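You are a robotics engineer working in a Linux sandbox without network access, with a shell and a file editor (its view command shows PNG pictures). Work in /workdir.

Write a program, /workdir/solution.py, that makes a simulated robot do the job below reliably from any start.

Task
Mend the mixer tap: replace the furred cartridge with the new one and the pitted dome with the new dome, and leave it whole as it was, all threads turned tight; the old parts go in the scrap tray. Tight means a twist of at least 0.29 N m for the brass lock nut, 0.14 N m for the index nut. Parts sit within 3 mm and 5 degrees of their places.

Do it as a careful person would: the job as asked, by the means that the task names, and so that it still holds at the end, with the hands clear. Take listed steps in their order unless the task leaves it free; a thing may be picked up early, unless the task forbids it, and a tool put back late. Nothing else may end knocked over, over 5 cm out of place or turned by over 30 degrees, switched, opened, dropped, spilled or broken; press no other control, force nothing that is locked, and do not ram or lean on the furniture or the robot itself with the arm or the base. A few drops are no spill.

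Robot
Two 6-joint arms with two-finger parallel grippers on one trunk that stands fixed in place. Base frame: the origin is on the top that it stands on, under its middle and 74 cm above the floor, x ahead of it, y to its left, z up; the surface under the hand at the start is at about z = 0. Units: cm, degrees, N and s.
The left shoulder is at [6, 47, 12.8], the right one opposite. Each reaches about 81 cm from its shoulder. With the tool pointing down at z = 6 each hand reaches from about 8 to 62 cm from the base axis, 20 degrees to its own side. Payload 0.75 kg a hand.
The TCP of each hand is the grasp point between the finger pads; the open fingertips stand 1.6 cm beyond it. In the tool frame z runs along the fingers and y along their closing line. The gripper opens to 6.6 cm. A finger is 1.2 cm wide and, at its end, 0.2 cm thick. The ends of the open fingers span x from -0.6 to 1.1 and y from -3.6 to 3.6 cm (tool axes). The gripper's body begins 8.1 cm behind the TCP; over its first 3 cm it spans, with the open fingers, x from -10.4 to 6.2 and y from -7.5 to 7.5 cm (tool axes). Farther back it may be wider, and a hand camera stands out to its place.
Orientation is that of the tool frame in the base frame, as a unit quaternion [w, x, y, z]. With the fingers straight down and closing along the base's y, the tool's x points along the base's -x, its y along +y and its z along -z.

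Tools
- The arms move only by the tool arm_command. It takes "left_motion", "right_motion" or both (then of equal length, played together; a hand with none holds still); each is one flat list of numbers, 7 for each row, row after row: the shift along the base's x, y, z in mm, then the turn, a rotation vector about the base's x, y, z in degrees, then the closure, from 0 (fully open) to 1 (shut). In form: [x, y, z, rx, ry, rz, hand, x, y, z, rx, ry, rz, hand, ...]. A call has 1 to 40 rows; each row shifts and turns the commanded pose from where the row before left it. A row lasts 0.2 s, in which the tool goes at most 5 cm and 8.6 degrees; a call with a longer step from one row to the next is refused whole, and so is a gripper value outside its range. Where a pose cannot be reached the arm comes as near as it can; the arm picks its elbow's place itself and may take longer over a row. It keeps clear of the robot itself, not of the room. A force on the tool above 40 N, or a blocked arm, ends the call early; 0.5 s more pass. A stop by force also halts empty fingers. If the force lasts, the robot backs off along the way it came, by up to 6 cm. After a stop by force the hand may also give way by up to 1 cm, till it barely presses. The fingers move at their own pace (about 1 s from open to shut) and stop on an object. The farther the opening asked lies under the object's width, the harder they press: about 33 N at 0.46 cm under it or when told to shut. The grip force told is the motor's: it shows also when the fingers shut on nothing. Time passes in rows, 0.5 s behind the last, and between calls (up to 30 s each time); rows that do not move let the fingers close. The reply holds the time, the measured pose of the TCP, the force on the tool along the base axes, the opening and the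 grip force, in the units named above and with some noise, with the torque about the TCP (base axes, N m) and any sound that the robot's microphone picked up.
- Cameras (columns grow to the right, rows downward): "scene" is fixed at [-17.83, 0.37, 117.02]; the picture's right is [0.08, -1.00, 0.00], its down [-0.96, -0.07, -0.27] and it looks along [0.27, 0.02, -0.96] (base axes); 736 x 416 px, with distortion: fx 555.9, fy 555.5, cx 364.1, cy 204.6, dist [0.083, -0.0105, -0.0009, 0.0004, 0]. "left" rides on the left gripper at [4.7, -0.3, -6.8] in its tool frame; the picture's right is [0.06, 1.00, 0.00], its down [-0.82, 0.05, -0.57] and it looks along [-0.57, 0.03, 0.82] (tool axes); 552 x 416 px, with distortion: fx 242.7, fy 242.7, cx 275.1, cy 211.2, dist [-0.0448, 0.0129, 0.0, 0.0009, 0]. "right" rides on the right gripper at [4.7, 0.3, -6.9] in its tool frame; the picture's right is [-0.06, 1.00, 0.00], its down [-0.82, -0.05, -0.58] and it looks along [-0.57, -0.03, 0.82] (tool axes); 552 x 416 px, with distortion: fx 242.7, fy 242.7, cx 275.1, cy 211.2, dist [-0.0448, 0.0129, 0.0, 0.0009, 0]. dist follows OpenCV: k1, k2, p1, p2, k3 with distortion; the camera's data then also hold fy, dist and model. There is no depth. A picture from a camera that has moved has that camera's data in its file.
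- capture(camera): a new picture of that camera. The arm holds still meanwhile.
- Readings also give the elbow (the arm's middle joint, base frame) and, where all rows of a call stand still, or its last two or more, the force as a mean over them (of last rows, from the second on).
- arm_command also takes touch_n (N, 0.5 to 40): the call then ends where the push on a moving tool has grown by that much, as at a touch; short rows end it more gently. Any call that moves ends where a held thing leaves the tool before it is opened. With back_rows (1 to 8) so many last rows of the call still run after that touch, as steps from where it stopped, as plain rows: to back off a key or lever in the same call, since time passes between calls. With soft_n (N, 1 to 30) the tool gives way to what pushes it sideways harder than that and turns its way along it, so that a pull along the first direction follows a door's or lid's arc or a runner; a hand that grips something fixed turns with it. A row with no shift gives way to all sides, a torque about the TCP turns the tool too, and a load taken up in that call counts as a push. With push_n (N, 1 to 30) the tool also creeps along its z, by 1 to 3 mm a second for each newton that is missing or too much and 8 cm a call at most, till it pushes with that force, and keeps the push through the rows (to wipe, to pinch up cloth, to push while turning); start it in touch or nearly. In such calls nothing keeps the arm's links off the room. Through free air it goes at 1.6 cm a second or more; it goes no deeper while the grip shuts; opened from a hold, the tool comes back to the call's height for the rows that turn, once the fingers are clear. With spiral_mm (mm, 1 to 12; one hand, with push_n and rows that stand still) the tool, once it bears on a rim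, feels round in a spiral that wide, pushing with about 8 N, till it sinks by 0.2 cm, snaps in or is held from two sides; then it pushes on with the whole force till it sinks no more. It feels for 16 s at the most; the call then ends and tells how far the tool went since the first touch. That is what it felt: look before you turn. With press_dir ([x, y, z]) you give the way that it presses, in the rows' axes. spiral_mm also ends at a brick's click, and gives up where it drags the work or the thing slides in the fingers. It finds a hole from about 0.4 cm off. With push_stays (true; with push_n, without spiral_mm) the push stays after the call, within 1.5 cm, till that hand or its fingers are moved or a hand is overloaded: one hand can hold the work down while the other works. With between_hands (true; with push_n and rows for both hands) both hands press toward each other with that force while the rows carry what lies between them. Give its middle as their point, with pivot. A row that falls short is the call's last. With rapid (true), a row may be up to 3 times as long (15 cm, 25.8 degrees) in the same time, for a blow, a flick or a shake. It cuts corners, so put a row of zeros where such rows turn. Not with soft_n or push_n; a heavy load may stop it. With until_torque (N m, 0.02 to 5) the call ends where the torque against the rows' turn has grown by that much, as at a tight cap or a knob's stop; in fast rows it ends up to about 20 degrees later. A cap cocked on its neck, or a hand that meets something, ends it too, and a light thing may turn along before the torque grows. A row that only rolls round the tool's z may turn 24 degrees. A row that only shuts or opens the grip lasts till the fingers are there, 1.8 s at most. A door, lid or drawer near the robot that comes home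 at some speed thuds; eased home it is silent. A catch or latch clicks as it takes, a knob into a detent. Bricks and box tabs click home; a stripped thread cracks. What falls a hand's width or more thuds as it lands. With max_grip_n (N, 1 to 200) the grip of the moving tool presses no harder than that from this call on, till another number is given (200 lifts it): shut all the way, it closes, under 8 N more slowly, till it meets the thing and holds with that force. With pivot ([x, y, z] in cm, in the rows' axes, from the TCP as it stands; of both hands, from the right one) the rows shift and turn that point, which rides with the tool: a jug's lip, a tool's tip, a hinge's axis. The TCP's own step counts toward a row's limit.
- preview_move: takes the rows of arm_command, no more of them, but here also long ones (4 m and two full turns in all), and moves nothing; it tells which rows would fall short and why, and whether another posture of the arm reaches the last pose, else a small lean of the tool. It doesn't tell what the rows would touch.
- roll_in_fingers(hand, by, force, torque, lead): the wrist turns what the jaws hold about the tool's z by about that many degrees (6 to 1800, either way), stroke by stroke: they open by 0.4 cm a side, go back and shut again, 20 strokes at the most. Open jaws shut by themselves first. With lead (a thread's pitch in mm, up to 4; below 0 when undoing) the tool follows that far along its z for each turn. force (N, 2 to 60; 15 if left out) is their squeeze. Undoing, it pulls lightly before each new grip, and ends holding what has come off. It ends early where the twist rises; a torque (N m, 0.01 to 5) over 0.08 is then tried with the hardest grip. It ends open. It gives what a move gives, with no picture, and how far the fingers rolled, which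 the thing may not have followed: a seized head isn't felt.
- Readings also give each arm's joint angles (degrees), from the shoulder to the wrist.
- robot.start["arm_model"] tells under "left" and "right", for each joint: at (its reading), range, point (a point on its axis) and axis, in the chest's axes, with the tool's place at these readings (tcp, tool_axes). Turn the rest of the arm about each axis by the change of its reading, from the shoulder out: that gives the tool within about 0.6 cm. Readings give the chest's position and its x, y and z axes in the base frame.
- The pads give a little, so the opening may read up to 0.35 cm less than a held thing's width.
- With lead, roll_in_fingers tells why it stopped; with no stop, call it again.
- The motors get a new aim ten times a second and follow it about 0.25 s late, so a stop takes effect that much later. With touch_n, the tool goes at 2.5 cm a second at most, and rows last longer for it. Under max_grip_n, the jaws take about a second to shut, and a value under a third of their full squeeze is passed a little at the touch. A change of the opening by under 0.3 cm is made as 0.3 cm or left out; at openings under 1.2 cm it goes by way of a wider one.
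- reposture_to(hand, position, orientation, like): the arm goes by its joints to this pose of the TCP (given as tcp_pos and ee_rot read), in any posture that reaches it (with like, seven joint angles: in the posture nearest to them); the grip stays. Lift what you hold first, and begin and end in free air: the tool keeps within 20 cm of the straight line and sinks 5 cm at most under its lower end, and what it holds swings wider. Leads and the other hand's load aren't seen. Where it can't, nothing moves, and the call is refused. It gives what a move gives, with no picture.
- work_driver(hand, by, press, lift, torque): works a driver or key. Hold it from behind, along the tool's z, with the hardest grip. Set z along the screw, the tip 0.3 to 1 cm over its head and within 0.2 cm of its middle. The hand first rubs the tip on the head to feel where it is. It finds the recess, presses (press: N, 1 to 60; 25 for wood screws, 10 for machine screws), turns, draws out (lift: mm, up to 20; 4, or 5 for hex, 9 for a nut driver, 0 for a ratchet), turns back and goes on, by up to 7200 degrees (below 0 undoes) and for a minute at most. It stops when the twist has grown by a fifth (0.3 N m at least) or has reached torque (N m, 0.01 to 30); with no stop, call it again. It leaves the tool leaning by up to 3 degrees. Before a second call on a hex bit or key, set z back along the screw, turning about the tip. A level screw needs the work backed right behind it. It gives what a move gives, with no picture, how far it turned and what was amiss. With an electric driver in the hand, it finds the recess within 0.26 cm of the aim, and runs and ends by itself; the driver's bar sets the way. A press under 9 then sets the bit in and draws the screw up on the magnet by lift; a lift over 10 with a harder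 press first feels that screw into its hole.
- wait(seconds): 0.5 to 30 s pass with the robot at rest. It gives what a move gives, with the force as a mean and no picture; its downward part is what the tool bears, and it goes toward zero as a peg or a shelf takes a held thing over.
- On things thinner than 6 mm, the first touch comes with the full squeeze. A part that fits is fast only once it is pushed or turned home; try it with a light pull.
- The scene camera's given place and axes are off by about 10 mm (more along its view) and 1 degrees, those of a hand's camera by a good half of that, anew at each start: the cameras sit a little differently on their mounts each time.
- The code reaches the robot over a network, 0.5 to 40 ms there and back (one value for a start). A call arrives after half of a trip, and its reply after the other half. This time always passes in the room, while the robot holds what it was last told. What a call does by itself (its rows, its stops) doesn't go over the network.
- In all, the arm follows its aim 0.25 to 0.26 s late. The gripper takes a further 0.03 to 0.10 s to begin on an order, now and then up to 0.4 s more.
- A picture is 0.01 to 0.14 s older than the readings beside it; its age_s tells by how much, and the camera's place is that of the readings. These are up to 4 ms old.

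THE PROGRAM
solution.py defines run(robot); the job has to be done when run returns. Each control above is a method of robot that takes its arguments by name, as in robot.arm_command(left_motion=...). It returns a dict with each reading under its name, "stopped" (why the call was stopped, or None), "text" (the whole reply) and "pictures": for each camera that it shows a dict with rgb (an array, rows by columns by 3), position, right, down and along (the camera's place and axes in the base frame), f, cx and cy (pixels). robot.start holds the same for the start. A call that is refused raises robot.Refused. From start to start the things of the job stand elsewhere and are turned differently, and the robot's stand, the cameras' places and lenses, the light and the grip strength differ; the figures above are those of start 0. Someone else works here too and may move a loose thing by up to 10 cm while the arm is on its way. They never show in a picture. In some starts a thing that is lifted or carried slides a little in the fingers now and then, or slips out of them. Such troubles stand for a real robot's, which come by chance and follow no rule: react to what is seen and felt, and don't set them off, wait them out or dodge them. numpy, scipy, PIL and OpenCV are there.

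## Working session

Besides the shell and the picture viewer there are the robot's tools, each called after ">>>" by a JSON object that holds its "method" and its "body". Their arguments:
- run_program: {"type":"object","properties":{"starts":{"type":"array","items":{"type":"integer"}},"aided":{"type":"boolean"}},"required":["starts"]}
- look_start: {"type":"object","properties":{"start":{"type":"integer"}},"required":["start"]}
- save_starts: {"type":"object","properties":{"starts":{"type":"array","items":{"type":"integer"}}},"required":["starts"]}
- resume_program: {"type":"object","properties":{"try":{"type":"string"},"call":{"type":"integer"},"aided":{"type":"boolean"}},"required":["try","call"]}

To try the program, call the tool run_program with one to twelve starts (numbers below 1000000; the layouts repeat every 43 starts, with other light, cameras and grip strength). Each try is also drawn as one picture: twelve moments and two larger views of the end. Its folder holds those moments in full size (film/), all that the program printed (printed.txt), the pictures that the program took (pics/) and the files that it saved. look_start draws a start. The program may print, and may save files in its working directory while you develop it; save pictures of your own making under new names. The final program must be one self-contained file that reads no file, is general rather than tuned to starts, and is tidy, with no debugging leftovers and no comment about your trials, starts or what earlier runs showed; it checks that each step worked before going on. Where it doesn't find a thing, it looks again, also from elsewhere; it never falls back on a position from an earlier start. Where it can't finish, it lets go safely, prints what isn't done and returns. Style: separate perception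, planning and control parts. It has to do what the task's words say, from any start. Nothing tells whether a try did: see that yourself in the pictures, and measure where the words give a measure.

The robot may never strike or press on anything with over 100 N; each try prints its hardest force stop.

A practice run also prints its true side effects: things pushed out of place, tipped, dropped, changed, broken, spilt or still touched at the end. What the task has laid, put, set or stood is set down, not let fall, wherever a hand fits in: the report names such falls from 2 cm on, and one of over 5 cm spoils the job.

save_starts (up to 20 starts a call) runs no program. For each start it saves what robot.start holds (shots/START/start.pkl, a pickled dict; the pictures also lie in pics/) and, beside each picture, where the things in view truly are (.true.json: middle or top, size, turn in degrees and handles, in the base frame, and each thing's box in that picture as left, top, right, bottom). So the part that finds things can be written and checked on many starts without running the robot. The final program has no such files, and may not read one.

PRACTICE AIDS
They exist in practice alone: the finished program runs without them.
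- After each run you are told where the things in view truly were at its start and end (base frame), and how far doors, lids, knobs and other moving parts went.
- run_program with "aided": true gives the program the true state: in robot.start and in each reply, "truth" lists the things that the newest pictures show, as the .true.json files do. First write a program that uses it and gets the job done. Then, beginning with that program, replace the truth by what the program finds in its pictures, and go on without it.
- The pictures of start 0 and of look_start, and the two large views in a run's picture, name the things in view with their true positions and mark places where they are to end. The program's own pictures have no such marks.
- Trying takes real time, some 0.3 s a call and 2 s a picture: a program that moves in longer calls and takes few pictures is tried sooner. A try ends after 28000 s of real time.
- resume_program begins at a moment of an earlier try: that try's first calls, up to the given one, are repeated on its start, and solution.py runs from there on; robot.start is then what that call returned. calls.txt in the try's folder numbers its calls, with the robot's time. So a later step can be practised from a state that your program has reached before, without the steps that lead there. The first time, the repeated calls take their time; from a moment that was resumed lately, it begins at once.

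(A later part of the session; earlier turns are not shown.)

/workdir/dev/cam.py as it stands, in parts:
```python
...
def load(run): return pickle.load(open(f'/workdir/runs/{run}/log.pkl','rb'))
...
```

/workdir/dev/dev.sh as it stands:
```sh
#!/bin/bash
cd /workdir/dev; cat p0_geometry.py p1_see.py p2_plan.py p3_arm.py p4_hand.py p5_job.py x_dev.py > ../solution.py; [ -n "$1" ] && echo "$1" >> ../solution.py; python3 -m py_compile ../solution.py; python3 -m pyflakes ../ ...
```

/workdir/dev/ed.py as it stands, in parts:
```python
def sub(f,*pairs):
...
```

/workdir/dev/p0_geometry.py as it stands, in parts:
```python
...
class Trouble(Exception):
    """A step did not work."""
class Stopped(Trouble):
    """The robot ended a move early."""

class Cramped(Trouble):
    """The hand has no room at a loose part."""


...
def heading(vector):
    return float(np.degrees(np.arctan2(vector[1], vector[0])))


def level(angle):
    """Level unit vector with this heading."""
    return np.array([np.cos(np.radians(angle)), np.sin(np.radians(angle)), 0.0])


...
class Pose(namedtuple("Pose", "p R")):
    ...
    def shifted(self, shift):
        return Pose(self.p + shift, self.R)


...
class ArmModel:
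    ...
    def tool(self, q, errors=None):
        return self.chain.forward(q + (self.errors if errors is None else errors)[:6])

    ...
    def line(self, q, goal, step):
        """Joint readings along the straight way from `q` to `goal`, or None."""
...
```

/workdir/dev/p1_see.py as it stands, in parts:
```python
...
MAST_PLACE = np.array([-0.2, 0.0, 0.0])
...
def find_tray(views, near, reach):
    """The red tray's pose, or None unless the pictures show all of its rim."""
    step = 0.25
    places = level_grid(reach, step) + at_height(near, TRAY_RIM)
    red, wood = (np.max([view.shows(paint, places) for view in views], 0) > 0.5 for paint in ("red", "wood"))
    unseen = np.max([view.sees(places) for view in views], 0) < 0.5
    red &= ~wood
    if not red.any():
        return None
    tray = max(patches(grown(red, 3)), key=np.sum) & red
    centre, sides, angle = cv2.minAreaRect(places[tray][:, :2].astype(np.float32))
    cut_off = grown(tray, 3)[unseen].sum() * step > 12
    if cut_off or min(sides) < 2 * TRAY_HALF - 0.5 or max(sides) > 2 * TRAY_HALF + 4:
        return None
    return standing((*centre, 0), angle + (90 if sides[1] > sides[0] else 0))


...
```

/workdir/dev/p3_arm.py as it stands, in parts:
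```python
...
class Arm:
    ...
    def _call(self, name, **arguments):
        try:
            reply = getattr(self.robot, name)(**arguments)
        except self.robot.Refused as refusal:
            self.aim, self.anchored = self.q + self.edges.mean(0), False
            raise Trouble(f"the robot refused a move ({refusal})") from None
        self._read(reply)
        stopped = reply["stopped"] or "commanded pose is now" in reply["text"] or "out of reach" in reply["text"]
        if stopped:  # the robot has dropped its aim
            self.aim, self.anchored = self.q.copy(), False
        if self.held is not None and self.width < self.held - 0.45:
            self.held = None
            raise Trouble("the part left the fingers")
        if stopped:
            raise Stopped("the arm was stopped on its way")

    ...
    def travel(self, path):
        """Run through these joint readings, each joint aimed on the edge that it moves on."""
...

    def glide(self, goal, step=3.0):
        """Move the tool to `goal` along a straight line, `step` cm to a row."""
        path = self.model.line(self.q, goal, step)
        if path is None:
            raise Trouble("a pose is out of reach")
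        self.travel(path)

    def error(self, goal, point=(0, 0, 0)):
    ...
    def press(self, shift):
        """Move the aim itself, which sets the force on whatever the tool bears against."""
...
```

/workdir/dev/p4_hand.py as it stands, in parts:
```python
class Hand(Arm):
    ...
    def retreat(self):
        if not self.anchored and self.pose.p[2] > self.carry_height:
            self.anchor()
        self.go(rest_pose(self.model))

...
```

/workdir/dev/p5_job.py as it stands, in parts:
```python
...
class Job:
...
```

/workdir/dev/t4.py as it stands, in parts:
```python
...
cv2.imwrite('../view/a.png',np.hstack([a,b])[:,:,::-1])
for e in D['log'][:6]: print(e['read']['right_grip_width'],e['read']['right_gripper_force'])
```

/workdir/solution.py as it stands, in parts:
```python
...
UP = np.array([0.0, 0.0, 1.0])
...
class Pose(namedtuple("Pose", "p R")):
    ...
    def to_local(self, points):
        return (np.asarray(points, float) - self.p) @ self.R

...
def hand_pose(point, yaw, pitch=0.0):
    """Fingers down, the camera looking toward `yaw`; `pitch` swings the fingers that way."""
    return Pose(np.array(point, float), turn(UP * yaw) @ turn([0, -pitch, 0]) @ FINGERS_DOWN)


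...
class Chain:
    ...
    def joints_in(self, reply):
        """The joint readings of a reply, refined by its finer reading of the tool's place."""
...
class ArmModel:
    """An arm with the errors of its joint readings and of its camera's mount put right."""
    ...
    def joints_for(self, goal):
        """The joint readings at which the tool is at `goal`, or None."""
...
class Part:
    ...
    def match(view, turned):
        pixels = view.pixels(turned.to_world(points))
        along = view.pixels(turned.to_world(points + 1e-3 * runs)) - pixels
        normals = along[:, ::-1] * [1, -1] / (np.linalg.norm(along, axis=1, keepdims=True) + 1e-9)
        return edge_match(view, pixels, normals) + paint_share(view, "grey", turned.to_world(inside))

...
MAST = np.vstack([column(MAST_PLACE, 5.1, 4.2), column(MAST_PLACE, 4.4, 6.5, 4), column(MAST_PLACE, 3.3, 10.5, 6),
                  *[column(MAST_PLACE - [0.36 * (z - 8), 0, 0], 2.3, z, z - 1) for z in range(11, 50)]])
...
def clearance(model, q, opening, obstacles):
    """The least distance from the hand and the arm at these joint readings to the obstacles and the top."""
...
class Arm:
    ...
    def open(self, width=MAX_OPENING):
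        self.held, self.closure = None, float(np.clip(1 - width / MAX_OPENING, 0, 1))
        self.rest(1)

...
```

>>> {"method": "resume_program", "body": {"try": "070_start442", "call": 2}}

```text
start 442: the program ran to its end; ended at 41 s after 901 calls; force stops 0; side effects: none; picture: runs/073_start442/film.png
truly, at the start (base frame, cm): new cartridge middle [19.9, -21.7, 5.0], turned -28.0 degrees; new dome middle [41.1, -22.1, 2.2], turned 114.0 degrees; tap lever middle [27.3, -2.0, 19.0], turned -150.0 degrees; index nut middle [29.0, -5.0, 20.5], turned -150.0 degrees; pitted dome middle [29.0, -5.0, 15.1], turned -150.0 degrees; mixer scrap top [24.1, -38.1, 0.4], turned -68.0 degrees; scrap tray middle [24.1, -38.1, 1.3], turned -68.0 degrees; large float middle [10.0, -29.0, 1.3], turned -79.0 degrees
truly, at the end (base frame, cm): new cartridge middle [19.9, -21.7, 5.0], turned -28.0 degrees; new dome middle [41.1, -22.1, 2.2], turned 114.0 degrees; tap lever middle [27.3, -2.0, 19.0], turned -150.0 degrees; index nut middle [29.0, -5.0, 20.5], turned -150.0 degrees; pitted dome middle [29.0, -5.0, 15.1], turned -150.0 degrees; mixer scrap top [24.1, -38.1, 0.4], turned -68.0 degrees; scrap tray middle [24.1, -38.1, 1.3], turned -68.0 degrees; large float middle [10.0, -29.0, 1.3], turned -79.0 degrees
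, np.int64(10), array([-0.06827642, -0.99766644,  0.        ]), np.float64(4.4), 23, "right hand would fall short: row 23 (row 23: the arm would meet the robot's body; short by 8.4 cm and 0.0 degrees; no clear posture reaches the last pose from here)")
(np.float64(6.0), 73.24388664341386, np.int64(20), array([ 0.93995357, -0.34130234,  0.        ]), np.float64(2.3), 12, "right hand would fall short: row 12 (row 12: the arm would meet the robot's body; short by 7.1 cm and 0.0 degrees; no clear posture reaches the last pose from here)")
(np.float64(2.0), 174.66875079538863, np.int64(10), array([0.99101016, 0.13378666, 0.        ]), np.float64(6.6), 25, "right hand would fall short: row 25 (row 25: the arm would meet the robot's body; short by 7.4 cm and 0.0 degrees; no clear posture reaches the last pose from here)")
(np.float64(22.0), 349.1731487578077, np.int64(0), array([ 0.6681992 , -0.74398241,  0.        ]), np.float64(2.3), 22, 'every row is in reach')
(np.float64(22.0), 14.253435599113029, np.int64(40), array([ 0.68747687, -0.72620628,  0.        ]), np.float64(6.6), 28, "right hand would fall short: row 28 (row 28: the arm would meet the robot's body; short by 5.5 cm and 0.0 degrees; no clear posture reaches the last pose from here; it does with the tool turned by [-7.0, 29.0, 0.0] degrees about the base axes)")
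(np.float64(10.0), 22.445848493955218, np.int64(20), array([ 0.99102044, -0.13371047,  0.        ]), np.float64(4.4), 21, "right hand would fall short: row 21 (row 21: the arm would meet the robot's body; short by 4.0 cm and 0.0 degrees; no clear posture reaches the last pose from here)")
(np.float64(4.0), 93.63508118540035, np.int64(-20), array([ 0.98709656, -0.16012613,  0.        ]), np.float64(4.4), 14, "right hand would fall short: row 14 (row 14: the arm would meet the robot's body; short by 8.1 cm and 0.0 degrees; no clear posture reaches the last pose from here)")
(np.float64(10.0), 183.91999840795188, np.int64(40), array([-0.03924858, -0.99922948,  0.        ]), np.float64(6.6), 28, "right hand would fall short: row 28 (row 28: the arm would meet the robot's body; short by 4.9 cm and 0.0 degrees; no clear posture reaches the last pose from here)")
(np.float64(4.0), 310.06205862396064, np.int64(-30), array([ 0.99647011, -0.08394826,  0.        ]), np.float64(2.3), 19, "right hand would fall short: row 19 (row 19: the arm would meet the robot's body; short by 7.1 cm and 0.0 degrees; no clear posture reaches the last pose from here)")
```

```bash
cd /workdir; cp solution_v3.py solution.py; ls runs/073_start442
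```

```text
calls.txt
film
film.png
guard.pkl
pics
printed.txt
solution.py
```

```bash
cd /workdir; cat > dev/an_guard.py <<'E'
import pickle,re,sys,numpy as np
sys.path.insert(0,'/workdir')
from solution import *
out,start=pickle.load(open('/workdir/runs/073_start442/guard.pkl','rb'))
model=ArmModel(start,'right')
def boxes(half): return np.array([[-0.6, 1.1, half, half + 0.6, 0.6, 1.6], [-1.1, 1.4, half, half + 1.3, -1.0, 0.6],
                      [-1.9, 2.0, half, half + 2.3, -3.2, -1.0], [-2.9, 2.9, half, half + 2.7, -7.8, -3.2],
                      [-2.5, 2.5, 0, 7.6, -11.0, -7.7], [3.0, 6.3, 0, 1.4, -10.5, -7.0],
                      [-11.5, -3.0, 0, 2.7, -14.5, -9.3], [-3.6, 3.6, 0, 3.6, -24.0, -8.5]])
rows=[]
for z,yaw,pitch,way,op,n,text in out:
    m=re.match(r"right hand would fall short: row (\d+) \(row \d+: the arm would meet the robot's body; short by ([\d.]+) cm and 0.0",text)
    if not m or int(m[1])!=n or float(m[2])>21: continue
    pose=hand_pose(way*(2+float(m[2]))+UP*z,yaw,pitch)
    q=model.joints_for(pose)
    if q is None: continue
    c=clearance(model,q,op,MAST)
    loc=pose.to_local(MAST); loc[:,1]=abs(loc[:,1]); b=boxes(op/2)
    o=np.maximum(b[:,None,0::2]-loc,loc-b[:,None,1::2]); d=np.linalg.norm(np.maximum(o,0),axis=2)+np.minimum(o.max(2),0)
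    i,j=np.unravel_index(d.argmin(),d.shape)
    rows.append((c,d.min(),i,MAST[j,2],z,yaw,pitch,op,*pose.p[:2],*loc[j]))
rows=np.array(rows)
if __name__=='__main__':
  print(len(rows))
  np.set_printoptions(precision=1,suppress=True,linewidth=150)
  for i in range(8):
    for lo,hi in ((0,7),(7,15),(15,25),(25,60)):
        r=rows[(rows[:,2]==i)&(rows[:,3]>=lo)&(rows[:,3]<hi)]
        if len(r): print('box',i,'mast z',lo,hi,len(r),np.percentile(r[:,0],[0,10,50,90,100]))
  print(rows[np.argsort(-rows[:,0])[:25]])
  s=pickle.load(open('/workdir/runs/072_start442/state.pkl','rb'))
  q=model.chain.joints_in(s); print(clearance(model,q,5.5,MAST))
E
python3 dev/an_guard.py
```

```text
773
box 0 mast z 0 7 10 [-0.3 -0.1  0.4  0.6  1.2]
box 0 mast z 7 15 10 [-0.1 -0.1  0.1  0.4  0.5]
box 0 mast z 15 25 1 [0.4 0.4 0.4 0.4 0.4]
box 1 mast z 0 7 33 [-0.6 -0.3  0.1  1.4  1.8]
box 1 mast z 7 15 45 [-0.6 -0.5 -0.1  0.5  0.8]
box 1 mast z 15 25 1 [0. 0. 0. 0. 0.]
box 2 mast z 0 7 65 [-0.5 -0.3  0.2  1.1  1.7]
box 2 mast z 7 15 19 [-0.7 -0.3  0.2  0.5  0.5]
box 2 mast z 15 25 24 [-0.7 -0.4  0.5  1.6  1.7]
box 2 mast z 25 60 1 [0.4 0.4 0.4 0.4 0.4]
box 3 mast z 0 7 22 [-0.7 -0.4 -0.1  0.7  1.1]
box 3 mast z 7 15 51 [-1.2 -0.8 -0.3  0.4  0.7]
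box 3 mast z 15 25 12 [-1.3 -1.1 -0.6  0.2  0.8]
box 3 mast z 25 60 5 [-0.2 -0.2  0.1  0.5  0.7]
box 4 mast z 7 15 99 [-0.8 -0.7 -0.1  0.7  1.6]
box 4 mast z 15 25 91 [-1.1 -0.7 -0.   0.6  1.7]
box 4 mast z 25 60 48 [-0.6  0.   0.4  1.   1.2]
box 5 mast z 0 7 1 [-0.6 -0.6 -0.6 -0.6 -0.6]
box 5 mast z 7 15 28 [-0.7 -0.6 -0.4  0.   0.5]
box 5 mast z 15 25 20 [-0.6 -0.3  0.1  0.5  0.7]
box 5 mast z 25 60 8 [-0.3 -0.2  0.2  0.5  0.7]
box 6 mast z 0 7 5 [-1.1 -1.1 -1.  -0.4 -0.1]
box 6 mast z 7 15 38 [-1.3 -1.2 -0.5 -0.1  0.2]
box 6 mast z 15 25 59 [-1.3 -1.  -0.4  0.1  0.4]
box 6 mast z 25 60 46 [-1.3 -1.  -0.3  0.2  0.5]
box 7 mast z 7 15 1 [-0.9 -0.9 -0.9 -0.9 -0.9]
box 7 mast z 15 25 18 [-2.2 -1.8 -0.9 -0.1  0.1]
box 7 mast z 25 60 12 [-1.7 -1.4 -0.7 -0.1  0.7]
[[  1.8   1.8   1.    4.2   4.   46.6 -30.    2.3   9.5  -1.    2.2   4.    1. ]
 [  1.7   1.7   2.   16.   15.  294.9 -20.    2.3   4.6  -0.    2.5   4.9  -0.2]
 [  1.7   1.7   2.   16.   15.  113.7  30.    2.3   4.3  -0.   -2.3   4.6   0.2]
 [  1.7   1.7   1.    6.5   6.  125.1  40.    2.3   8.6   0.8  -1.8   4.    0.8]
 [  1.7   1.7   2.    5.5   4.    8.1 -30.    2.3   4.5  -8.5   2.3   5.   -0.4]
 [  1.7   1.7   4.   23.   15.   96.2  30.    2.3   4.4  -0.5  -3.8   8.5  -7.1]
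 [  1.6   1.6   2.   23.   22.   23.5 -20.    2.3   0.8  -3.5   2.8   4.4  -0. ]
 [  1.6   1.6   4.    9.5   2.   94.7  30.    2.3  10.1  -1.6  -3.3   8.5  -6.7]
 [  1.6   1.6   2.    6.5   6.  238.2 -30.    2.3   6.1  -6.6   1.    4.7   0. ]
 [  1.6   1.6   2.   23.   22.  209.4  40.    2.3   0.   -4.   -2.    4.3   0.4]
 [  1.5   1.5   2.    5.5   4.  177.   30.    2.3   3.3  -8.8  -2.6   4.6  -0.2]
 [  1.5   1.5   4.   10.5   4.  188.7  20.    2.3   3.9  -8.9  -2.    7.8  -6.2]
 [  1.5   1.5   4.   13.    6.   73.2  20.    2.3   8.6  -3.1  -1.9   8.8  -6.8]
 [  1.5   1.5   1.    4.2   4.  310.8 -30.    2.3   9.1  -0.7   2.5   3.1   1.2]
 [  1.5   1.5   1.    4.2   4.  310.1 -30.    2.3   9.1  -0.8   2.5   3.1   1.2]
 [  1.4   1.4   4.   10.5   2.   16.7 -10.    2.3   7.7  -7.2   3.8   8.2  -8. ]
 [  1.3   1.3   2.    6.5   6.   70.3  20.    2.3   6.6  -5.9  -1.6   4.3   0.1]
 [  1.3   1.3   2.    4.2   2.  176.6  30.    2.3   3.2  -9.4  -2.7   4.5  -1. ]
 [  1.3   1.3   2.    4.2   2.  347.3 -30.    2.3   1.6  -9.9   2.7   4.6  -1. ]
 [  1.3   1.3   4.   22.   15.   52.8   0.    2.3   5.2  -0.7   3.6   8.   -7. ]
 [  1.3   1.3   4.   22.   15.   33.6  10.    2.3   4.9  -1.9   3.8   7.3  -7.8]
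 [  1.2   1.2   4.   10.5   4.   37.3   0.    2.3   9.6  -3.2   2.6   7.7  -6.5]
 [  1.2   1.2   2.   16.   15.   46.2 -10.    2.3   4.   -0.2   2.9   4.1  -0.5]
 [  1.2   1.2   2.   23.   22.    4.2 -20.    2.3  -0.9  -5.    2.6   4.1  -0.1]
 [  1.2   1.2   4.   29.   22.   96.2   0.    2.3   3.2  -0.6  -1.6   8.6  -7. ]]
0.4152693249695898
```

```bash
cd /workdir/dev; cat > an_guard2.py <<'E'
from an_guard import *
np.set_printoptions(precision=1,suppress=True,linewidth=150)
R=rows[rows[:,7]>6]
for i in range(8):
    for lo,hi in ((0,7),(7,15),(15,60)):
        r=R[(R[:,2]==i)&(R[:,3]>=lo)&(R[:,3]<hi)]
        if len(r): print('box',i,'mast z',lo,hi,len(r),np.percentile(r[:,0],[0,10,50,90,100]))
for f in ('071','072'):
  s=pickle.load(open(f'/workdir/runs/{f}_start442/state.pkl','rb'))
  q=model.chain.joints_in(s); p=model.tool(q); op=s['right_grip_width']
  for dz in range(0,14,1):
    pose=p.shifted(UP*dz)
    loc=pose.to_local(MAST); y=loc[:,1].copy(); loc[:,1]=abs(loc[:,1]); b=boxes(op/2)
    o=np.maximum(b[:,None,0::2]-loc,loc-b[:,None,1::2]); d=np.linalg.norm(np.maximum(o,0),axis=2)+np.minimum(o.max(2),0)
    i,j=np.unravel_index(d.argmin(),d.shape)
    print(f,dz,round(d.min(),2),i,MAST[j],loc[j],np.sign(y[j]))
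E
python3 an_guard2.py
```

```text
box 0 mast z 0 7 4 [0.3 0.3 0.4 0.5 0.6]
box 0 mast z 7 15 5 [0.  0.  0.2 0.5 0.5]
box 0 mast z 15 60 1 [0.4 0.4 0.4 0.4 0.4]
box 1 mast z 0 7 5 [-0.6 -0.4  0.   0.2  0.3]
box 1 mast z 7 15 15 [-0.6 -0.5 -0.3  0.   0.1]
box 2 mast z 0 7 29 [-0.5 -0.3 -0.2  0.1  0.2]
box 2 mast z 7 15 6 [-0.7 -0.4  0.1  0.2  0.2]
box 2 mast z 15 60 10 [-0.7 -0.6  0.2  0.5  0.6]
box 3 mast z 0 7 10 [-0.4 -0.3 -0.1  0.2  0.3]
box 3 mast z 7 15 22 [-1.2 -0.9 -0.5 -0.2  0.1]
box 3 mast z 15 60 9 [-1.1 -0.9 -0.3  0.2  0.2]
box 4 mast z 7 15 21 [-0.8 -0.8 -0.6 -0.1  0.3]
box 4 mast z 15 60 32 [-1.  -0.5  0.1  0.5  0.7]
box 5 mast z 7 15 9 [-0.7 -0.6 -0.1  0.   0. ]
box 5 mast z 15 60 7 [-0.6 -0.4  0.1  0.5  0.7]
box 6 mast z 0 7 2 [-1.1 -1.1 -1.1 -1.  -1. ]
box 6 mast z 7 15 16 [-1.3 -1.2 -0.8 -0.3  0.1]
box 6 mast z 15 60 31 [-1.3 -1.  -0.4  0.2  0.5]
box 7 mast z 7 15 1 [-0.9 -0.9 -0.9 -0.9 -0.9]
box 7 mast z 15 60 13 [-1.9 -1.8 -1.  -0.2 -0. ]
071 0 0.57 0 [ 2.8 -4.1  1.2] [1.7 2.6 1.7] 1.0
071 1 0.57 0 [ 2.8 -4.1  2.2] [1.7 2.6 1.7] 1.0
071 2 0.57 0 [ 2.8 -4.1  3.2] [1.7 2.6 1.7] 1.0
071 3 0.57 0 [ 2.8 -4.1  4.2] [1.7 2.6 1.7] 1.0
071 4 1.03 0 [ 2.8 -4.1  4.2] [1.3 2.6 2.6] 1.0
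071 5 1.33 0 [ 2.6 -3.4  6.5] [2.4 2.8 1.6] 1.0
071 6 1.39 0 [ 2.6 -3.4  6.5] [2.1 2.8 2.6] 1.0
071 7 2.02 0 [ 2.6 -3.4  6.5] [1.7 2.8 3.5] 1.0
071 8 2.4 0 [ 1.6 -2.8  9.5] [3.5 2.4 2. ] 1.0
071 9 2.4 0 [ 1.6 -2.8 10.5] [3.5 2.4 2. ] 1.0
071 10 2.43 0 [ 1.6 -2.8 10.5] [3.1 2.4 2.9] 1.0
071 11 2.84 0 [ 1.6 -2.8 10.5] [2.8 2.4 3.9] 1.0
071 12 3.49 0 [ 1.6 -2.8 10.5] [2.4 2.4 4.8] 1.0
071 13 4.28 0 [ 1.6 -2.8 10.5] [2.1 2.4 5.8] 1.0
072 0 0.42 0 [ 3.3 -3.7  1.2] [1.4 3.2 1.9] 1.0
072 1 0.42 0 [ 3.3 -3.7  2.2] [1.4 3.2 1.9] 1.0
072 2 0.42 0 [ 3.3 -3.7  3.2] [1.4 3.2 1.9] 1.0
072 3 0.42 0 [ 3.3 -3.7  4.2] [1.4 3.2 1.9] 1.0
072 4 1.06 0 [ 2.6 -3.4  5.5] [2.1 2.8 1.8] 1.0
072 5 1.06 0 [ 2.6 -3.4  6.5] [2.1 2.8 1.8] 1.0
072 6 1.35 0 [ 2.6 -3.4  6.5] [1.8 2.8 2.8] 1.0
072 7 2.13 0 [ 2.6 -3.4  6.5] [1.4 2.8 3.7] 1.0
072 8 2.19 0 [ 2.1 -2.3  9.5] [3.2 3.1 2.2] 1.0
072 9 2.19 0 [ 2.1 -2.3 10.5] [3.2 3.1 2.2] 1.0
072 10 2.34 0 [ 2.1 -2.3 10.5] [2.8 3.1 3.2] 1.0
072 11 2.86 0 [ 2.1 -2.3 10.5] [2.5 3.1 4.1] 1.0
072 12 3.59 0 [ 2.1 -2.3 10.5] [2.1 3.1 5. ] 1.0
072 13 4.43 0 [ 2.1 -2.3 10.5] [1.8 3.1 6. ] 1.0
```

```bash
cd /workdir/dev && cp -r ../dev ../dev_bak70 2>/dev/null; python3 - <<'E'
from ed import sub
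sub('p0_geometry.py',('''class Cramped(Trouble):''','''class Barred(Stopped):
    """The robot ended a move that came too near its own mast."""


class Cramped(Trouble):'''))
sub('p3_arm.py',('''        if stopped:
            raise Stopped(''','''        if stopped and "robot's body" in reply["text"]:
            raise Barred("the hand came too near the mast")
        if stopped:
            raise Stopped('''),
('''    def glide(self, goal, step=3.0):
        """Move the tool to `goal` along a straight line, `step` cm to a row."""
        path = self.model.line(self.q, goal, step)
        if path is None:
            raise Trouble("a pose is out of reach")
        self.travel(path)
''','''    def _line_to(self, goal, step):
        path = self.model.line(self.q, goal, step)
        if path is None:
            raise Trouble("a pose is out of reach")
        return path

    def glide(self, goal, step=3.0):
        """Move the tool to `goal` along a straight line, `step` cm to a row."""
        try:
            self.travel(self._line_to(goal, step))
        except Barred:  # step away from the mast, or the next move would be barred as well
            self.travel(self._line_to(self.pose.shifted(level(heading(self.pose.p - MAST_PLACE)) * 1.5), 0.5))
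            raise
'''))
E
cat > x_barred.py <<'E'


def run(robot):
    start = robot.start
    start["pictures"] = {**robot.capture(camera="right")["pictures"], **robot.capture(camera="left")["pictures"]}
    job = Job(robot)
    hand = job.hand
    if start["right_gripper_force"] > 10:
        hand.closure, hand.held = 1.0, hand.width
    for k in range(4):
        try:
            print("from", hand.pose.p.round(2), hand.width)
            hand.glide(hand.pose.shifted(UP * 4), step=0.6)
            print("risen", hand.pose.p.round(2), hand.width)
            hand.retreat()
            print("clear", hand.pose.p.round(2), hand.width)
            break
        except Trouble as trouble:
            print(repr(trouble), hand.pose.p.round(2), hand.force)
E
./mk.sh p0_geometry.py p1_see.py p2_plan.py p3_arm.py p4_hand.py p5_job.py x_barred.py; cat x_gap.py; cat dev.sh; wc x_dev.py
```

```text
def knock(job):
    h=job.hand; part=h.part; b=job.bench; start=int(os.getcwd().split('start')[-1])
    want={411:LOCK_NUT,368:LOCK_NUT,325:INDEX_NUT,402:LOCK_NUT,403:INDEX_NUT,360:OLD_DOME,406:OLD_CARTRIDGE,363:LOCK_NUT}[start]
    if part is not want or DEV.get('gap'): return
    DEV['gap']=1; c,d=b.loose[NEW_CARTRIDGE].p,b.loose[NEW_DOME].p
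    spot=c+unit(d-c)*(1.9+part.shape.radius)
    for z,t in itertools.product(np.arange(1.5,14),(0,180)):
        goal=hand_pose(at_height(spot,z+part.grip),heading(d-c)+t); q=h.model.joints_for(goal)
        if q is not None and abs(q[5])<160 and room_on_way_up(h.model,goal,part.width+1.4,b.obstacles())>0.5: break
    h.go(goal.shifted(UP*10)); h.settle(goal.shifted(UP*10),within=0.1); h.slide(goal,4.0,0.7); log('GAP',part.name,h.foot); h.open(min(6.6,part.width+1.4)); h.rest(8); raise Trouble('test drop')
_nb=Bench.neighbours
def nb(s,p):
    r=_nb(s,p); log('NEIGHBOURS',p.name,[x.name for x in r]); return r
Bench.neighbours=nb
#!/bin/bash
cd /workdir/dev; cat p0_geometry.py p1_see.py p2_plan.py p3_arm.py p4_hand.py p5_job.py x_dev.py > ../solution.py; [ -n "$1" ] && echo "$1" >> ../solution.py; python3 -m py_compile ../solution.py; python3 -m pyflakes ../solution.py 2>/dev/null | head
  222   865 14109 x_dev.py
```

>>> {"method": "resume_program", "body": {"try": "070_start442", "call": 384}}

```text
start 442: the program ran to its end; ended at 522 s after 10 calls; force stops 0; side effects: mixer lever is still touched; picture: runs/074_start442/film.png
truly, at the start (base frame, cm): new cartridge middle [19.9, -21.7, 5.0], turned -28.0 degrees; new dome middle [41.1, -22.1, 2.2], turned 114.0 degrees; tap lever middle [27.3, -2.0, 19.0], turned -150.0 degrees; index nut middle [29.0, -5.0, 20.5], turned -150.0 degrees; pitted dome middle [29.0, -5.0, 15.1], turned -150.0 degrees; mixer scrap top [24.1, -38.1, 0.4], turned -68.0 degrees; scrap tray middle [24.1, -38.1, 1.3], turned -68.0 degrees; large float middle [10.0, -29.0, 1.3], turned -79.0 degrees
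truly, at the end (base frame, cm): new cartridge middle [19.9, -21.7, 5.0], turned -28.0 degrees; new dome middle [41.1, -22.1, 2.2], turned 114.0 degrees; tap lever middle [2.1, -10.9, 1.2], turned -178.0 degrees; index nut middle [14.1, -7.0, 0.8], turned -96.0 degrees; furred cartridge middle [29.0, -5.0, 15.6], turned -150.0 degrees; pitted dome middle [29.0, -5.0, 15.1], turned -150.0 degrees; mixer scrap top [24.1, -38.1, 0.4], turned -68.0 degrees; scrap tray middle [24.1, -38.1, 1.3], turned -68.0 degrees
from [ 2.02 -7.39  2.19] 4.33
Barred('the hand came too near the mast') [ 1.96 -7.58  2.19] [ 0.3 -0.7 -4.3]
from [ 1.96 -7.58  2.19] 4.33
Barred('the hand came too near the mast') [ 1.96 -7.57  2.19] [-1.2 -0.5 -4.5]
from [ 1.96 -7.57  2.19] 4.33
Barred('the hand came too near the mast') [ 1.96 -7.57  2.19] [-0.3 -0.8 -4.5]
from [ 1.96 -7.57  2.19] 4.33
Barred('the hand came too near the mast') [ 1.96 -7.57  2.19] [-1.9 -0.2 -4.3]
```

>>> {"method": "resume_program", "body": {"try": "070_start442", "call": 397}}

```text
start 442: the program ran to its end; ended at 535 s after 10 calls; force stops 0; side effects: none; picture: runs/075_start442/film.png
truly, at the start (base frame, cm): new cartridge middle [19.9, -21.7, 5.0], turned -28.0 degrees; new dome middle [41.1, -22.1, 2.2], turned 114.0 degrees; tap lever middle [27.3, -2.0, 19.0], turned -150.0 degrees; index nut middle [29.0, -5.0, 20.5], turned -150.0 degrees; pitted dome middle [29.0, -5.0, 15.1], turned -150.0 degrees; mixer scrap top [24.1, -38.1, 0.4], turned -68.0 degrees; scrap tray middle [24.1, -38.1, 1.3], turned -68.0 degrees; large float middle [10.0, -29.0, 1.3], turned -79.0 degrees
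truly, at the end (base frame, cm): new cartridge middle [19.9, -21.7, 5.0], turned -28.0 degrees; new dome middle [41.1, -22.1, 2.2], turned 114.0 degrees; tap lever middle [2.1, -10.9, 1.2], turned -178.0 degrees; index nut middle [14.1, -7.0, 0.8], turned -96.0 degrees; furred cartridge middle [29.0, -5.0, 15.6], turned -150.0 degrees; pitted dome middle [29.0, -5.0, 15.1], turned -150.0 degrees; mixer scrap top [24.1, -38.1, 0.4], turned -68.0 degrees; scrap tray middle [24.1, -38.1, 1.3], turned -68.0 degrees
from [ 1.93 -7.21  2.45] 5.54
Barred('the hand came too near the mast') [ 1.93 -7.21  2.45] [-0.5  4.8 -1.7]
from [ 1.93 -7.21  2.45] 5.54
Barred('the hand came too near the mast') [ 1.93 -7.21  2.45] [-0.9  5.4 -1.4]
from [ 1.93 -7.21  2.45] 5.54
Barred('the hand came too near the mast') [ 1.93 -7.21  2.45] [-0.3  5.8 -1.6]
from [ 1.93 -7.21  2.45] 5.54
Barred('the hand came too near the mast') [ 1.93 -7.21  2.45] [-0.5  6.4 -1.5]
```

```bash
cd /workdir/dev && ./mk.sh p0_geometry.py p1_see.py p2_plan.py p3_arm.py p4_hand.py p5_job.py; awk 'length>120' ../solution.py; cat x_dev.py
```

```text
# ---- development harness: logging only ----
import pickle,time,traceback,os,resource
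np.set_printoptions(precision=2, suppress=True, linewidth=220)
LOGF=None; META=[]; DEV=dict(n=0,truth=None,job=None,depth=0,pic=0,t=0)
def log(*a):
    global LOGF
    if LOGF is None: LOGF=open('log.txt','w')
    print('%4d'%DEV['n']+' '*DEV['depth'],*a,file=LOGF); LOGF.flush()
class Spy:
    def __init__(s,robot): s.robot=robot; s.start=robot.start; s.Refused=robot.Refused
    def __getattr__(s,name):
        def f(**kw):
            DEV['n']+=1; r=getattr(s.robot,name)(**kw)
            if name=='capture': DEV['truth']=r.get('truth'); DEV['pic']+=1; return r
            extra=[l for l in r['text'].split('\n') if l and not l.startswith(('t:','left_','right_','chest','right joints allow','left joints allow','stops so far','taken'))]
            if extra: log('TEXT',name,extra)
            DEV['t']=r['t']
            return r
        return f
def fmt(x):
    if isinstance(x,Part): return x.name
    if isinstance(x,Shape): return next((p.name for p in ALLP if p.shape is x),'shape')
    if isinstance(x,Pose): return '%s/%.0f'%(x.p,heading(x.R[:,0])) if x.R[2,2]>0.5 else '%s/side%.0f'%(x.p,heading(x.R[:,2])) if x.R[2,2]>-0.3 else '%s/y%.0f/t%.0f'%(x.p,yaw_of(x),np.degrees(np.arccos(min(1,-x.R[2,2]))))
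    if isinstance(x,Sighting): return '%s s%.2f'%(fmt(x.pose),x.score)
    if isinstance(x,Grasp): return '%s room %.1f'%(fmt(x.pose),x.room)
    if isinstance(x,float): return '%.2f'%x
    if isinstance(x,np.ndarray): return str(x) if x.size<=6 and x.ndim==1 else '.'
    if isinstance(x,(list,tuple)): return '['+', '.join(fmt(v) for v in x[:3])+']'
    if isinstance(x,(View,Hand,Job,ArmModel)) or callable(x): return getattr(x,'side','') or '.'
    return str(x)
ALLP=[INDEX_NUT,LEVER,LOCK_NUT,OLD_DOME,NEW_DOME,OLD_CARTRIDGE,NEW_CARTRIDGE]
def truth_of(part):
    for t in DEV['truth'] or []:
        if part.name in t['name'] and 'centre' in t:
            c=np.array([*t['centre'][:2],t['foot_top_z'][0]],float)
            if part is LEVER: c-=level(t['yaw']+270)*3.45
            return c,t['yaw']+270,t['tilt']
def traced(cls,name,enter=False,after=None):
    f=getattr(cls,name)
    def g(*a,**k):
        if enter: log('>',name,*map(fmt,a[1:])); DEV['depth']+=1
        try: r=f(*a,**k)
        except Trouble as e:
            if not getattr(e,'told',0): e.told=1; log('!! TROUBLE in',name,e,'p',DEV['job'].hand.pose.p,'w',DEV['job'].hand.width)
            raise
        finally: DEV['depth']-=enter
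        if not enter: log(name,*map(fmt,a[1:]),'->',fmt(r),*(after(a,r) if after else ()))
        return r
    setattr(cls,name,g)
for n in('tip_up','survey','remove','discard','stand_up','seek_fallen','seek_standing','install','pick','detach','park','scrap','mount','locate','locate_tray','free_hand','sits','check_scrap'): traced(Job,n,True)
for n in('plan_pick','plan_put'): traced(Job,n)
for n in('grip','grip_on_tap','set_down','unscrew','screw_on','lower_onto_tap','push_home','calibrate','turn_over'): traced(Hand,n,True)
def vs(h,part,pose):
    t=truth_of(part)
    if not t or pose is None: return ()
    T=DEV.get('tap'); return ('TRUE',t[0],'tilt',t[2],'err',pose.p-t[0]-(h.tap-T if T is not None else 0))
traced(Hand,'measure',after=lambda a,r:vs(a[0],a[1],r))
traced(Hand,'inspect',after=lambda a,r:(a[0].part.name,'hold',a[0].hold.p,'pitch %.1f'%upright_pitch(a[0].hold),'s%.2f'%DEV['held'].score,*vs(a[0],a[0].part,a[0].pose@a[0].hold)))
traced(Hand,'slide',after=lambda a,r:('p',a[0].pose.p,'F',a[0].force))
traced(Hand,'close'); traced(Hand,'see_on_tap',after=lambda a,r:('s%.2f'%DEV['ontap'].score,*vs(a[0],a[1],r))); traced(Hand,'_tighten',after=lambda a,r:('z %.2f'%a[0].pose.p[2],np.array(DEV.pop('tw',[])[-22:])))
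traced(Calibration,'fit_fingers'); traced(Calibration,'swing')
traced(Calibration,'fit_tap',after=lambda a,r:([len(m[1]) for m in a[0].marks],'q',a[0].quality(),a[0].model.errors,a[0].tap))
_roll=Hand.roll
def roll(s,a,**k):
    r=_roll(s,a,**k)
    if 0<a<50: DEV.setdefault('tw',[]).append(s.twist)
    return r
Hand.roll=roll
_settle=Hand.settle
def settle(s,g,point=(0,0,0),**k):
    n=DEV['n']; _settle(s,g,point,**k)
    if DEV['n']-n>8: log('settle slow',DEV['n']-n,s.error(g,point),'elbow %.0f'%s.q[2])
Hand.settle=settle
_find,_held,_ontap=find,find_held,find_on_tap
def find_on_tap(view,shape,seat,rise):
    r=DEV['ontap']=_ontap(view,shape,seat,rise); META.append(dict(kind='ontap',pic=view.pic,shape=fmt(shape),near=tuple(seat),reach=rise,cam=tuple(view.camera),res=[(tuple(r.pose),r.score)])); return r
_read=Arm._read
def read(s,r):
    _read(s,r)
    if hasattr(s,'aim'):
        st=[f.name for f in traceback.extract_stack() if f.name not in('g','read','_call','_send','_follow','f','<lambda>')][-4:]
        DEV.setdefault('cf',open('steps.txt','w')) if 'cf' not in DEV else 0
        print(DEV['n'],s.side[0],'/'.join(st),s.pose.p,'j6 %.0f'%s.q[5],'F',s.force,'tw %.2f w %.2f'%(s.twist,s.width),'lag',s.aim-s.q,file=DEV['cf'],flush=True)
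Arm._read=read
def find(view,shape,near,reach,*a,**k):
    r=_find(view,shape,near,reach,*a,**k); META.append(dict(kind='find',pic=view.pic,shape=fmt(shape),near=tuple(near),reach=reach,cam=tuple(view.camera),res=[(tuple(x.pose),x.score) for x in r]))
    if DEV['job'].bench.tap and 'locate' in ''.join(x.name for x in traceback.extract_stack()) or reach in(3.,2.): log('   find',view.pic,fmt(shape),fmt(r))
    return r
def find_held(view,shape,exp):
    r=DEV['held']=_held(view,shape,exp); META.append(dict(kind='held',pic=view.pic,shape=fmt(shape),near=tuple(exp),cam=tuple(view.camera),res=[(tuple(r.pose),r.score)])); return r
_vinit=View.__init__
def vinit(s,rgb,lens,camera,covered=(),joints=None):
    _vinit(s,rgb,lens,camera,covered,joints); s.pic=DEV['pic']; h=DEV['job'].hand
    META.append(dict(kind='view',pic=s.pic,lens=lens.__dict__,cam=tuple(camera),covered=covered,q=joints,side=h.side,w=h.width,tool=tuple(h.pose),errors=h.model.errors.copy(),truth=DEV['truth'],tap=h.tap))
View.__init__=vinit
_survey=Job.survey
def survey(s):
    T={t['name']:t for t in s.robot.start.get('truth',[])}
    _survey(s); b=s.bench
    if 'index nut' in T: DEV['tap']=at_height(T['index nut']['centre'],0)
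    log('TAP',fmt(b.tap),'true',DEV.get('tap'),'lever %.1f'%b.lever_heading,'tray',fmt(b.tray),T.get('scrap tray',{}).get('centre'),[(p.name,v.p,T.get(p.name,{}).get('centre')) for p,v in b.loose.items()])
    im=np.zeros((*b.bare.shape,3),np.uint8); im[b.seen]=90; im[b.bare]=(90,160,210); im[b.white&~b.bare]=255; im=cv2.resize(im,None,fx=5,fy=5,interpolation=0)
    for P,col in((b.clutter(),None),(b.things(),(0,160,0))):
        for x,y,z in P[np.argsort(P[:,2])]: cv2.circle(im,(int((y+72.5)*5),int((x+14.5)*5)),1,col or ((0,0,255) if z>5 else (255,0,0)),-1)
    cv2.imwrite('map.png',im[::-1,::-1])
Job.survey=survey
_jinit=Job.__init__
def jinit(s,robot): _jinit(s,robot); DEV['job']=s
Job.__init__=jinit
_steps=Job.steps
Job.steps=lambda s:_steps(s)[:globals().get('NSTEPS',99)]
_run=run
for _n in ('survey','persist'):
    def _w(f):
        def g(*a,**k):
            try: return f(*a,**k)
            except Trouble: raise
            except Exception: log('CRASH',traceback.format_exc()); raise
        return g
    setattr(Job,_n,_w(getattr(Job,_n)))
def run(robot):
    t0=time.time(); c0=time.process_time()
    try: _run(Spy(robot))
    except Exception: log(traceback.format_exc()); raise
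    finally:
        log('END t',DEV['t'],'real %.0f cpu %.0f mem %.0f'%(time.time()-t0,time.process_time()-c0,resource.getrusage(resource.RUSAGE_SELF).ru_maxrss/1024))
        h=DEV['job'].right; pickle.dump(dict(meta=META,errors=h.model.errors,tap=h.tap,start={k:v for k,v in robot.start.items()}),open('meta.pkl','wb'))
_lean=find_leaning
def find_leaning(views,shape,seat,rise):
    r=_lean(views,shape,seat,rise); a=r.pose.R[:,2]; part=next(p for p in ALLP if p.shape is shape)
    log('find_leaning',[v.pic for v in views],fmt(r),'tilt %.0f dir %.0f'%(np.degrees(np.arccos(a[2])),heading(a)),'mid',r.pose.to_world(UP*shape.height/2),[(t['centre'],t['tilt']) for t in DEV['truth'] or [] if part.name in t['name']]); return r
_carry=Hand.carry
def carry(s,part):
    done=DEV.setdefault('dropped',set())
    if part.name in globals().get('DROP',()) and part not in done and part in s.bench.mounted:
        done.add(part); rng=np.random.default_rng(int(os.getcwd().split('start')[-1])*100+ALLP.index(part))
        lo,hi={INDEX_NUT:(1.2,3.2),LEVER:(2,4),OLD_DOME:(3,4.8),LOCK_NUT:(3,4.8),OLD_CARTRIDGE:(3.6,5.2)}[part]
        z=part.seat+rng.uniform(lo,hi); off=level(rng.uniform(0,360))*rng.uniform(0.05,0.15 if part is INDEX_NUT else 0.25)
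        s.part=part; s.bench.take_off(part)
        goal=s.pose.shifted(at_height(s.tap+off,z)-s.foot); goal=s.model.reaching(goal)
        s.glide(goal,0.6); s.settle(goal); log('DROP',part.name,'foot',s.foot-s.tap)
        s.open(min(6.6,part.width+1.0)); s.rest(4); raise Trouble('test drop')
    return _carry(s,part)
Hand.carry=carry
_lower=Hand.lower_onto_tap
def lower(s,turned):
    part=s.part; done=DEV.setdefault('dropped2',set())
    if part.name in globals().get('DROP2',()) and part not in done:
        done.add(part); rng=np.random.default_rng(int(os.getcwd().split('start')[-1])*100+50+ALLP.index(part))
        z=FITTINGS[part].entry+rng.uniform(0.2,1.3); off=level(rng.uniform(0,360))*rng.uniform(0.05,0.15 if part is INDEX_NUT else 0.25)
        above=s.placing(Pose(at_height(s.tap,max(FITTINGS[part].entry,s.bench.top)+1.3),turned)); s.go(s.model.reaching(above) or above); s.inspect()
        goal=s.placing(Pose(at_height(s.tap+off,z),turned)); goal=s.model.reaching(goal)
        s.settle(goal,s.hold.p); log('DROP',part.name,'foot',s.foot-s.tap)
        s.open(min(6.6,part.width+1.0)); s.rest(4); raise Trouble('test drop')
    return _lower(s,turned)
Hand.lower_onto_tap=lower

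def tmid(part): return [(t['centre'],t['tilt']) for t in DEV['truth'] or [] if part.name in t['name']]
_bf=best_fit
def best_fit(views,shape,poses,shifts,spread):
    r=_bf(views,shape,poses,shifts,spread); DEV.setdefault('bf',[]).append(r)
    for v in views: META.append(dict(kind='fit',pic=v.pic,shape=fmt(shape),cam=tuple(v.camera),res=[(tuple(r.pose),r.score)]))
    return r
_ff=find_fallen
def find_fallen(views,shape,spot):
    DEV['bf']=[]; t=time.process_time(); out=_ff(views,shape,spot); r=next((s for s in DEV['bf'] if s.pose is out),max(DEV['bf'],key=lambda s:s.score)); part=next(p for p in ALLP if p.shape is shape)
    del META[-len(DEV['bf'])*len(views):]
    for v in views: META.append(dict(kind='fallen',pic=v.pic,shape=fmt(shape),cam=tuple(v.camera),spot=spot,pics=[w.pic for w in views],res=[(tuple(r.pose),r.score)]))
    log('find_fallen',[v.pic for v in views],spot,fmt(r),'all',['%.2f'%s.score for s in DEV['bf']],'mid',r.pose.to_world(UP*shape.height/2),tmid(part),'%.0fs'%(time.process_time()-t),'OK' if out else 'NO'); return out
_fc=find_covered
_patches=patches
def patches(m):
    r=_patches(m); DEV['areas']=[round(float(p.sum())*0.09,1) for p in r if p.sum()*0.09>0.5]; return r
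def find_covered(views,vacant,shape):
    height=shape.radius; r=_fc(views,vacant,shape); log('areas',DEV['areas'],'largest %.0f'%(5*shape.size*shape.radius)); META.append(dict(kind='covered',pic=-1,pics=[v.pic for v in views],vacant=vacant,height=height,res=[])); log('find_covered',[v.pic for v in views],[tuple(np.round(p[:2],1).tolist()) for p in r]); return r
_fg=fallen_grasp
def fallen_grasp(model,obstacles,part,place,pitches):
    r=_fg(model,obstacles,part,place,pitches)
    if 'plan_put' not in ''.join(x.name for x in traceback.extract_stack()) and part.name in globals().get('ENDS',()) and on_side(place) and _eg(model,obstacles,part,place) and part not in DEV.get('ends',()): r=None
    if 'plan_put' not in ''.join(x.name for x in traceback.extract_stack()): log('fallen_grasp',len(pitches),fmt(r))
    return r
_eg=end_grasp
def end_grasp(*a):
    r=_eg(*a); log('end_grasp',fmt(r)); DEV.setdefault('ends',[]).append(a[2]); return r
_sib=spot_is_bare
def spot_is_bare(v,sh,p):
    r=_sib(v,sh,p); log('spot_is_bare',v.pic,r); return r
def knock(job):
    h=job.hand; part=h.part; done=DEV.setdefault('knocked',set())
    names=globals().get('KNOCK',()); start=int(os.getcwd().split('start')[-1])
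    if not names or part.name!=names[start%len(names)] or part in done: return
    done.add(part); rng=np.random.default_rng(start*100+80+ALLP.index(part))
    off=level(rng.uniform(*globals().get('KDIR',(20,110))))*rng.uniform(2.0,5.0)
    goal=h.model.reaching(h.pose.shifted(at_height(h.tap+off,h.foot[2]+0.5)-h.foot))
    h.glide(goal,1.0); log('KNOCK',part.name,h.foot-h.tap); h.open(min(6.6,part.width+1.4)); h.rest(8); raise Trouble('test drop')
def spill(job):
    knock(job)
    """FALL={name:(tilt,height)}: let the part topple onto a bare spot, once."""
    h=job.hand; part=h.part; done=DEV.setdefault('fell',set())
    if part.name not in globals().get('FALL',{}) or part in done: return
    done.add(part); tilt,z=FALL[part.name]; rng=np.random.default_rng(int(os.getcwd().split('start')[-1])*100+70+ALLP.index(part))
    spot=job.bench.parking_spots(part,h.chain.shoulder,[])[0].p
    for k in range(400):
        goal=hand_pose(spot+UP*(z+part.grip+k//100),rng.uniform(0,360),upright_pitch(h.hold)+(tilt-k//100*6 if tilt>0 else 0))
        if tilt<0 and k==0: z+=0
        if tilt<0: goal=Pose(goal.p,turn((goal@h.hold).R[:,0]*tilt*rng.choice([-1,1]))@goal.R)
        q=h.model.joints_for(goal)
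        if q is not None and abs(q[5])<160 and clearance(h.model,q,6.6,job.bench.obstacles())>1.5 and route(h.model,h.q,goal,h.carry_height,h.width,job.bench.obstacles()): break
    else: log('no spill pose'); return
    h.go(goal); log('SPILL',part.name,h.foot); h.open(min(6.6,part.width+1.4)); h.rest(8); raise Trouble('test drop')
for n in('park','scrap','mount'):
    def wrapn(f):
        def g(s,*a): spill(s); return f(s,*a)
        return g
    setattr(Job,n,wrapn(getattr(Job,n)))
_use=Job.use
def use(s,h):
    if h is not s.hand: log('USE',h.side)
    _use(s,h)
Job.use=use
```

```bash
cd /workdir/dev && python3 - <<'E'
from ed import sub
sub('p3_arm.py',('''    def _line_to(self, goal, step):
        path = self.model.line(self.q, goal, step)
        if path is None:
            raise Trouble("a pose is out of reach")
        return path

    def glide(self, goal, step=3.0):
        """Move the tool to `goal` along a straight line, `step` cm to a row."""
        try:
            self.travel(self._line_to(goal, step))
        except Barred:  # step away from the mast, or the next move would be barred as well
            self.travel(self._line_to(self.pose.shifted(level(heading(self.pose.p - MAST_PLACE)) * 1.5), 0.5))
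            raise
''','''    def glide(self, goal, step=3.0):
        """Move the tool to `goal` along a straight line, `step` cm to a row."""
        path = self.model.line(self.q, goal, step)
        if path is None:
            raise Trouble("a pose is out of reach")
        try:
            self.travel(path)
        except Barred:  # step away from the mast, or the next move would be barred as well
            self.press(level(heading(self.pose.p - MAST_PLACE)) * 1.5)
            raise
'''))
E
./mk.sh p0_geometry.py p1_see.py p2_plan.py p3_arm.py p4_hand.py p5_job.py x_barred.py
```

```text
(no output)
```

>>> {"method": "resume_program", "body": {"try": "070_start442", "call": 384}}

```text
start 442: the program ran to its end; ended at 534 s after 9 calls; force stops 0; side effects: mixer lever is still touched; picture: runs/076_start442/film.png
truly, at the start (base frame, cm): new cartridge middle [19.9, -21.7, 5.0], turned -28.0 degrees; new dome middle [41.1, -22.1, 2.2], turned 114.0 degrees; tap lever middle [27.3, -2.0, 19.0], turned -150.0 degrees; index nut middle [29.0, -5.0, 20.5], turned -150.0 degrees; pitted dome middle [29.0, -5.0, 15.1], turned -150.0 degrees; mixer scrap top [24.1, -38.1, 0.4], turned -68.0 degrees; scrap tray middle [24.1, -38.1, 1.3], turned -68.0 degrees; large float middle [10.0, -29.0, 1.3], turned -79.0 degrees
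truly, at the end (base frame, cm): new cartridge middle [19.9, -21.7, 5.0], turned -28.0 degrees; new dome middle [41.1, -22.1, 2.2], turned 114.0 degrees; tap lever middle [32.6, -48.7, 35.8], turned -122.0 degrees; index nut middle [14.1, -7.0, 0.8], turned -96.0 degrees; furred cartridge middle [29.0, -5.0, 15.6], turned -150.0 degrees; pitted dome middle [29.0, -5.0, 15.1], turned -150.0 degrees; mixer scrap top [24.1, -38.1, 0.4], turned -68.0 degrees; scrap tray middle [24.1, -38.1, 1.3], turned -68.0 degrees; large float middle [10.0, -29.0, 1.3], turned -79.0 degrees
from [ 2.02 -7.39  2.19] 4.33
Barred('the hand came too near the mast') [ 2.31 -8.57  2.45] [-0.9  6.9 -2.9]
from [ 2.31 -8.57  2.45] 4.33
risen [ 2.4  -7.64  7.98] 4.33
clear [ 29.98 -46.96  36.1 ] 4.33
```

>>> {"method": "resume_program", "body": {"try": "070_start442", "call": 397}}

```text
start 442: the program ran to its end; ended at 547 s after 9 calls; force stops 0; side effects: none; picture: runs/077_start442/film.png
truly, at the start (base frame, cm): new cartridge middle [19.9, -21.7, 5.0], turned -28.0 degrees; new dome middle [41.1, -22.1, 2.2], turned 114.0 degrees; tap lever middle [27.3, -2.0, 19.0], turned -150.0 degrees; index nut middle [29.0, -5.0, 20.5], turned -150.0 degrees; pitted dome middle [29.0, -5.0, 15.1], turned -150.0 degrees; mixer scrap top [24.1, -38.1, 0.4], turned -68.0 degrees; scrap tray middle [24.1, -38.1, 1.3], turned -68.0 degrees; large float middle [10.0, -29.0, 1.3], turned -79.0 degrees
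truly, at the end (base frame, cm): new cartridge middle [19.9, -21.7, 5.0], turned -28.0 degrees; new dome middle [41.1, -22.1, 2.2], turned 114.0 degrees; tap lever middle [2.1, -10.9, 1.2], turned -178.0 degrees; index nut middle [14.1, -7.0, 0.8], turned -96.0 degrees; furred cartridge middle [29.0, -5.0, 15.6], turned -150.0 degrees; pitted dome middle [29.0, -5.0, 15.1], turned -150.0 degrees; mixer scrap top [24.1, -38.1, 0.4], turned -68.0 degrees; scrap tray middle [24.1, -38.1, 1.3], turned -68.0 degrees; large float middle [10.0, -29.0, 1.3], turned -79.0 degrees
from [ 1.93 -7.21  2.45] 5.54
Barred('the hand came too near the mast') [ 2.2  -8.66  2.58] [-0.3  5.5 -1.8]
from [ 2.2  -8.66  2.58] 5.54
risen [ 2.35 -8.24  7.91] 5.54
clear [ 29.82 -46.97  36.04] 5.54
```

```bash
cd /workdir/dev && ./mk.sh p0_geometry.py p1_see.py p2_plan.py p3_arm.py p4_hand.py p5_job.py
```

```text
(no output)
```

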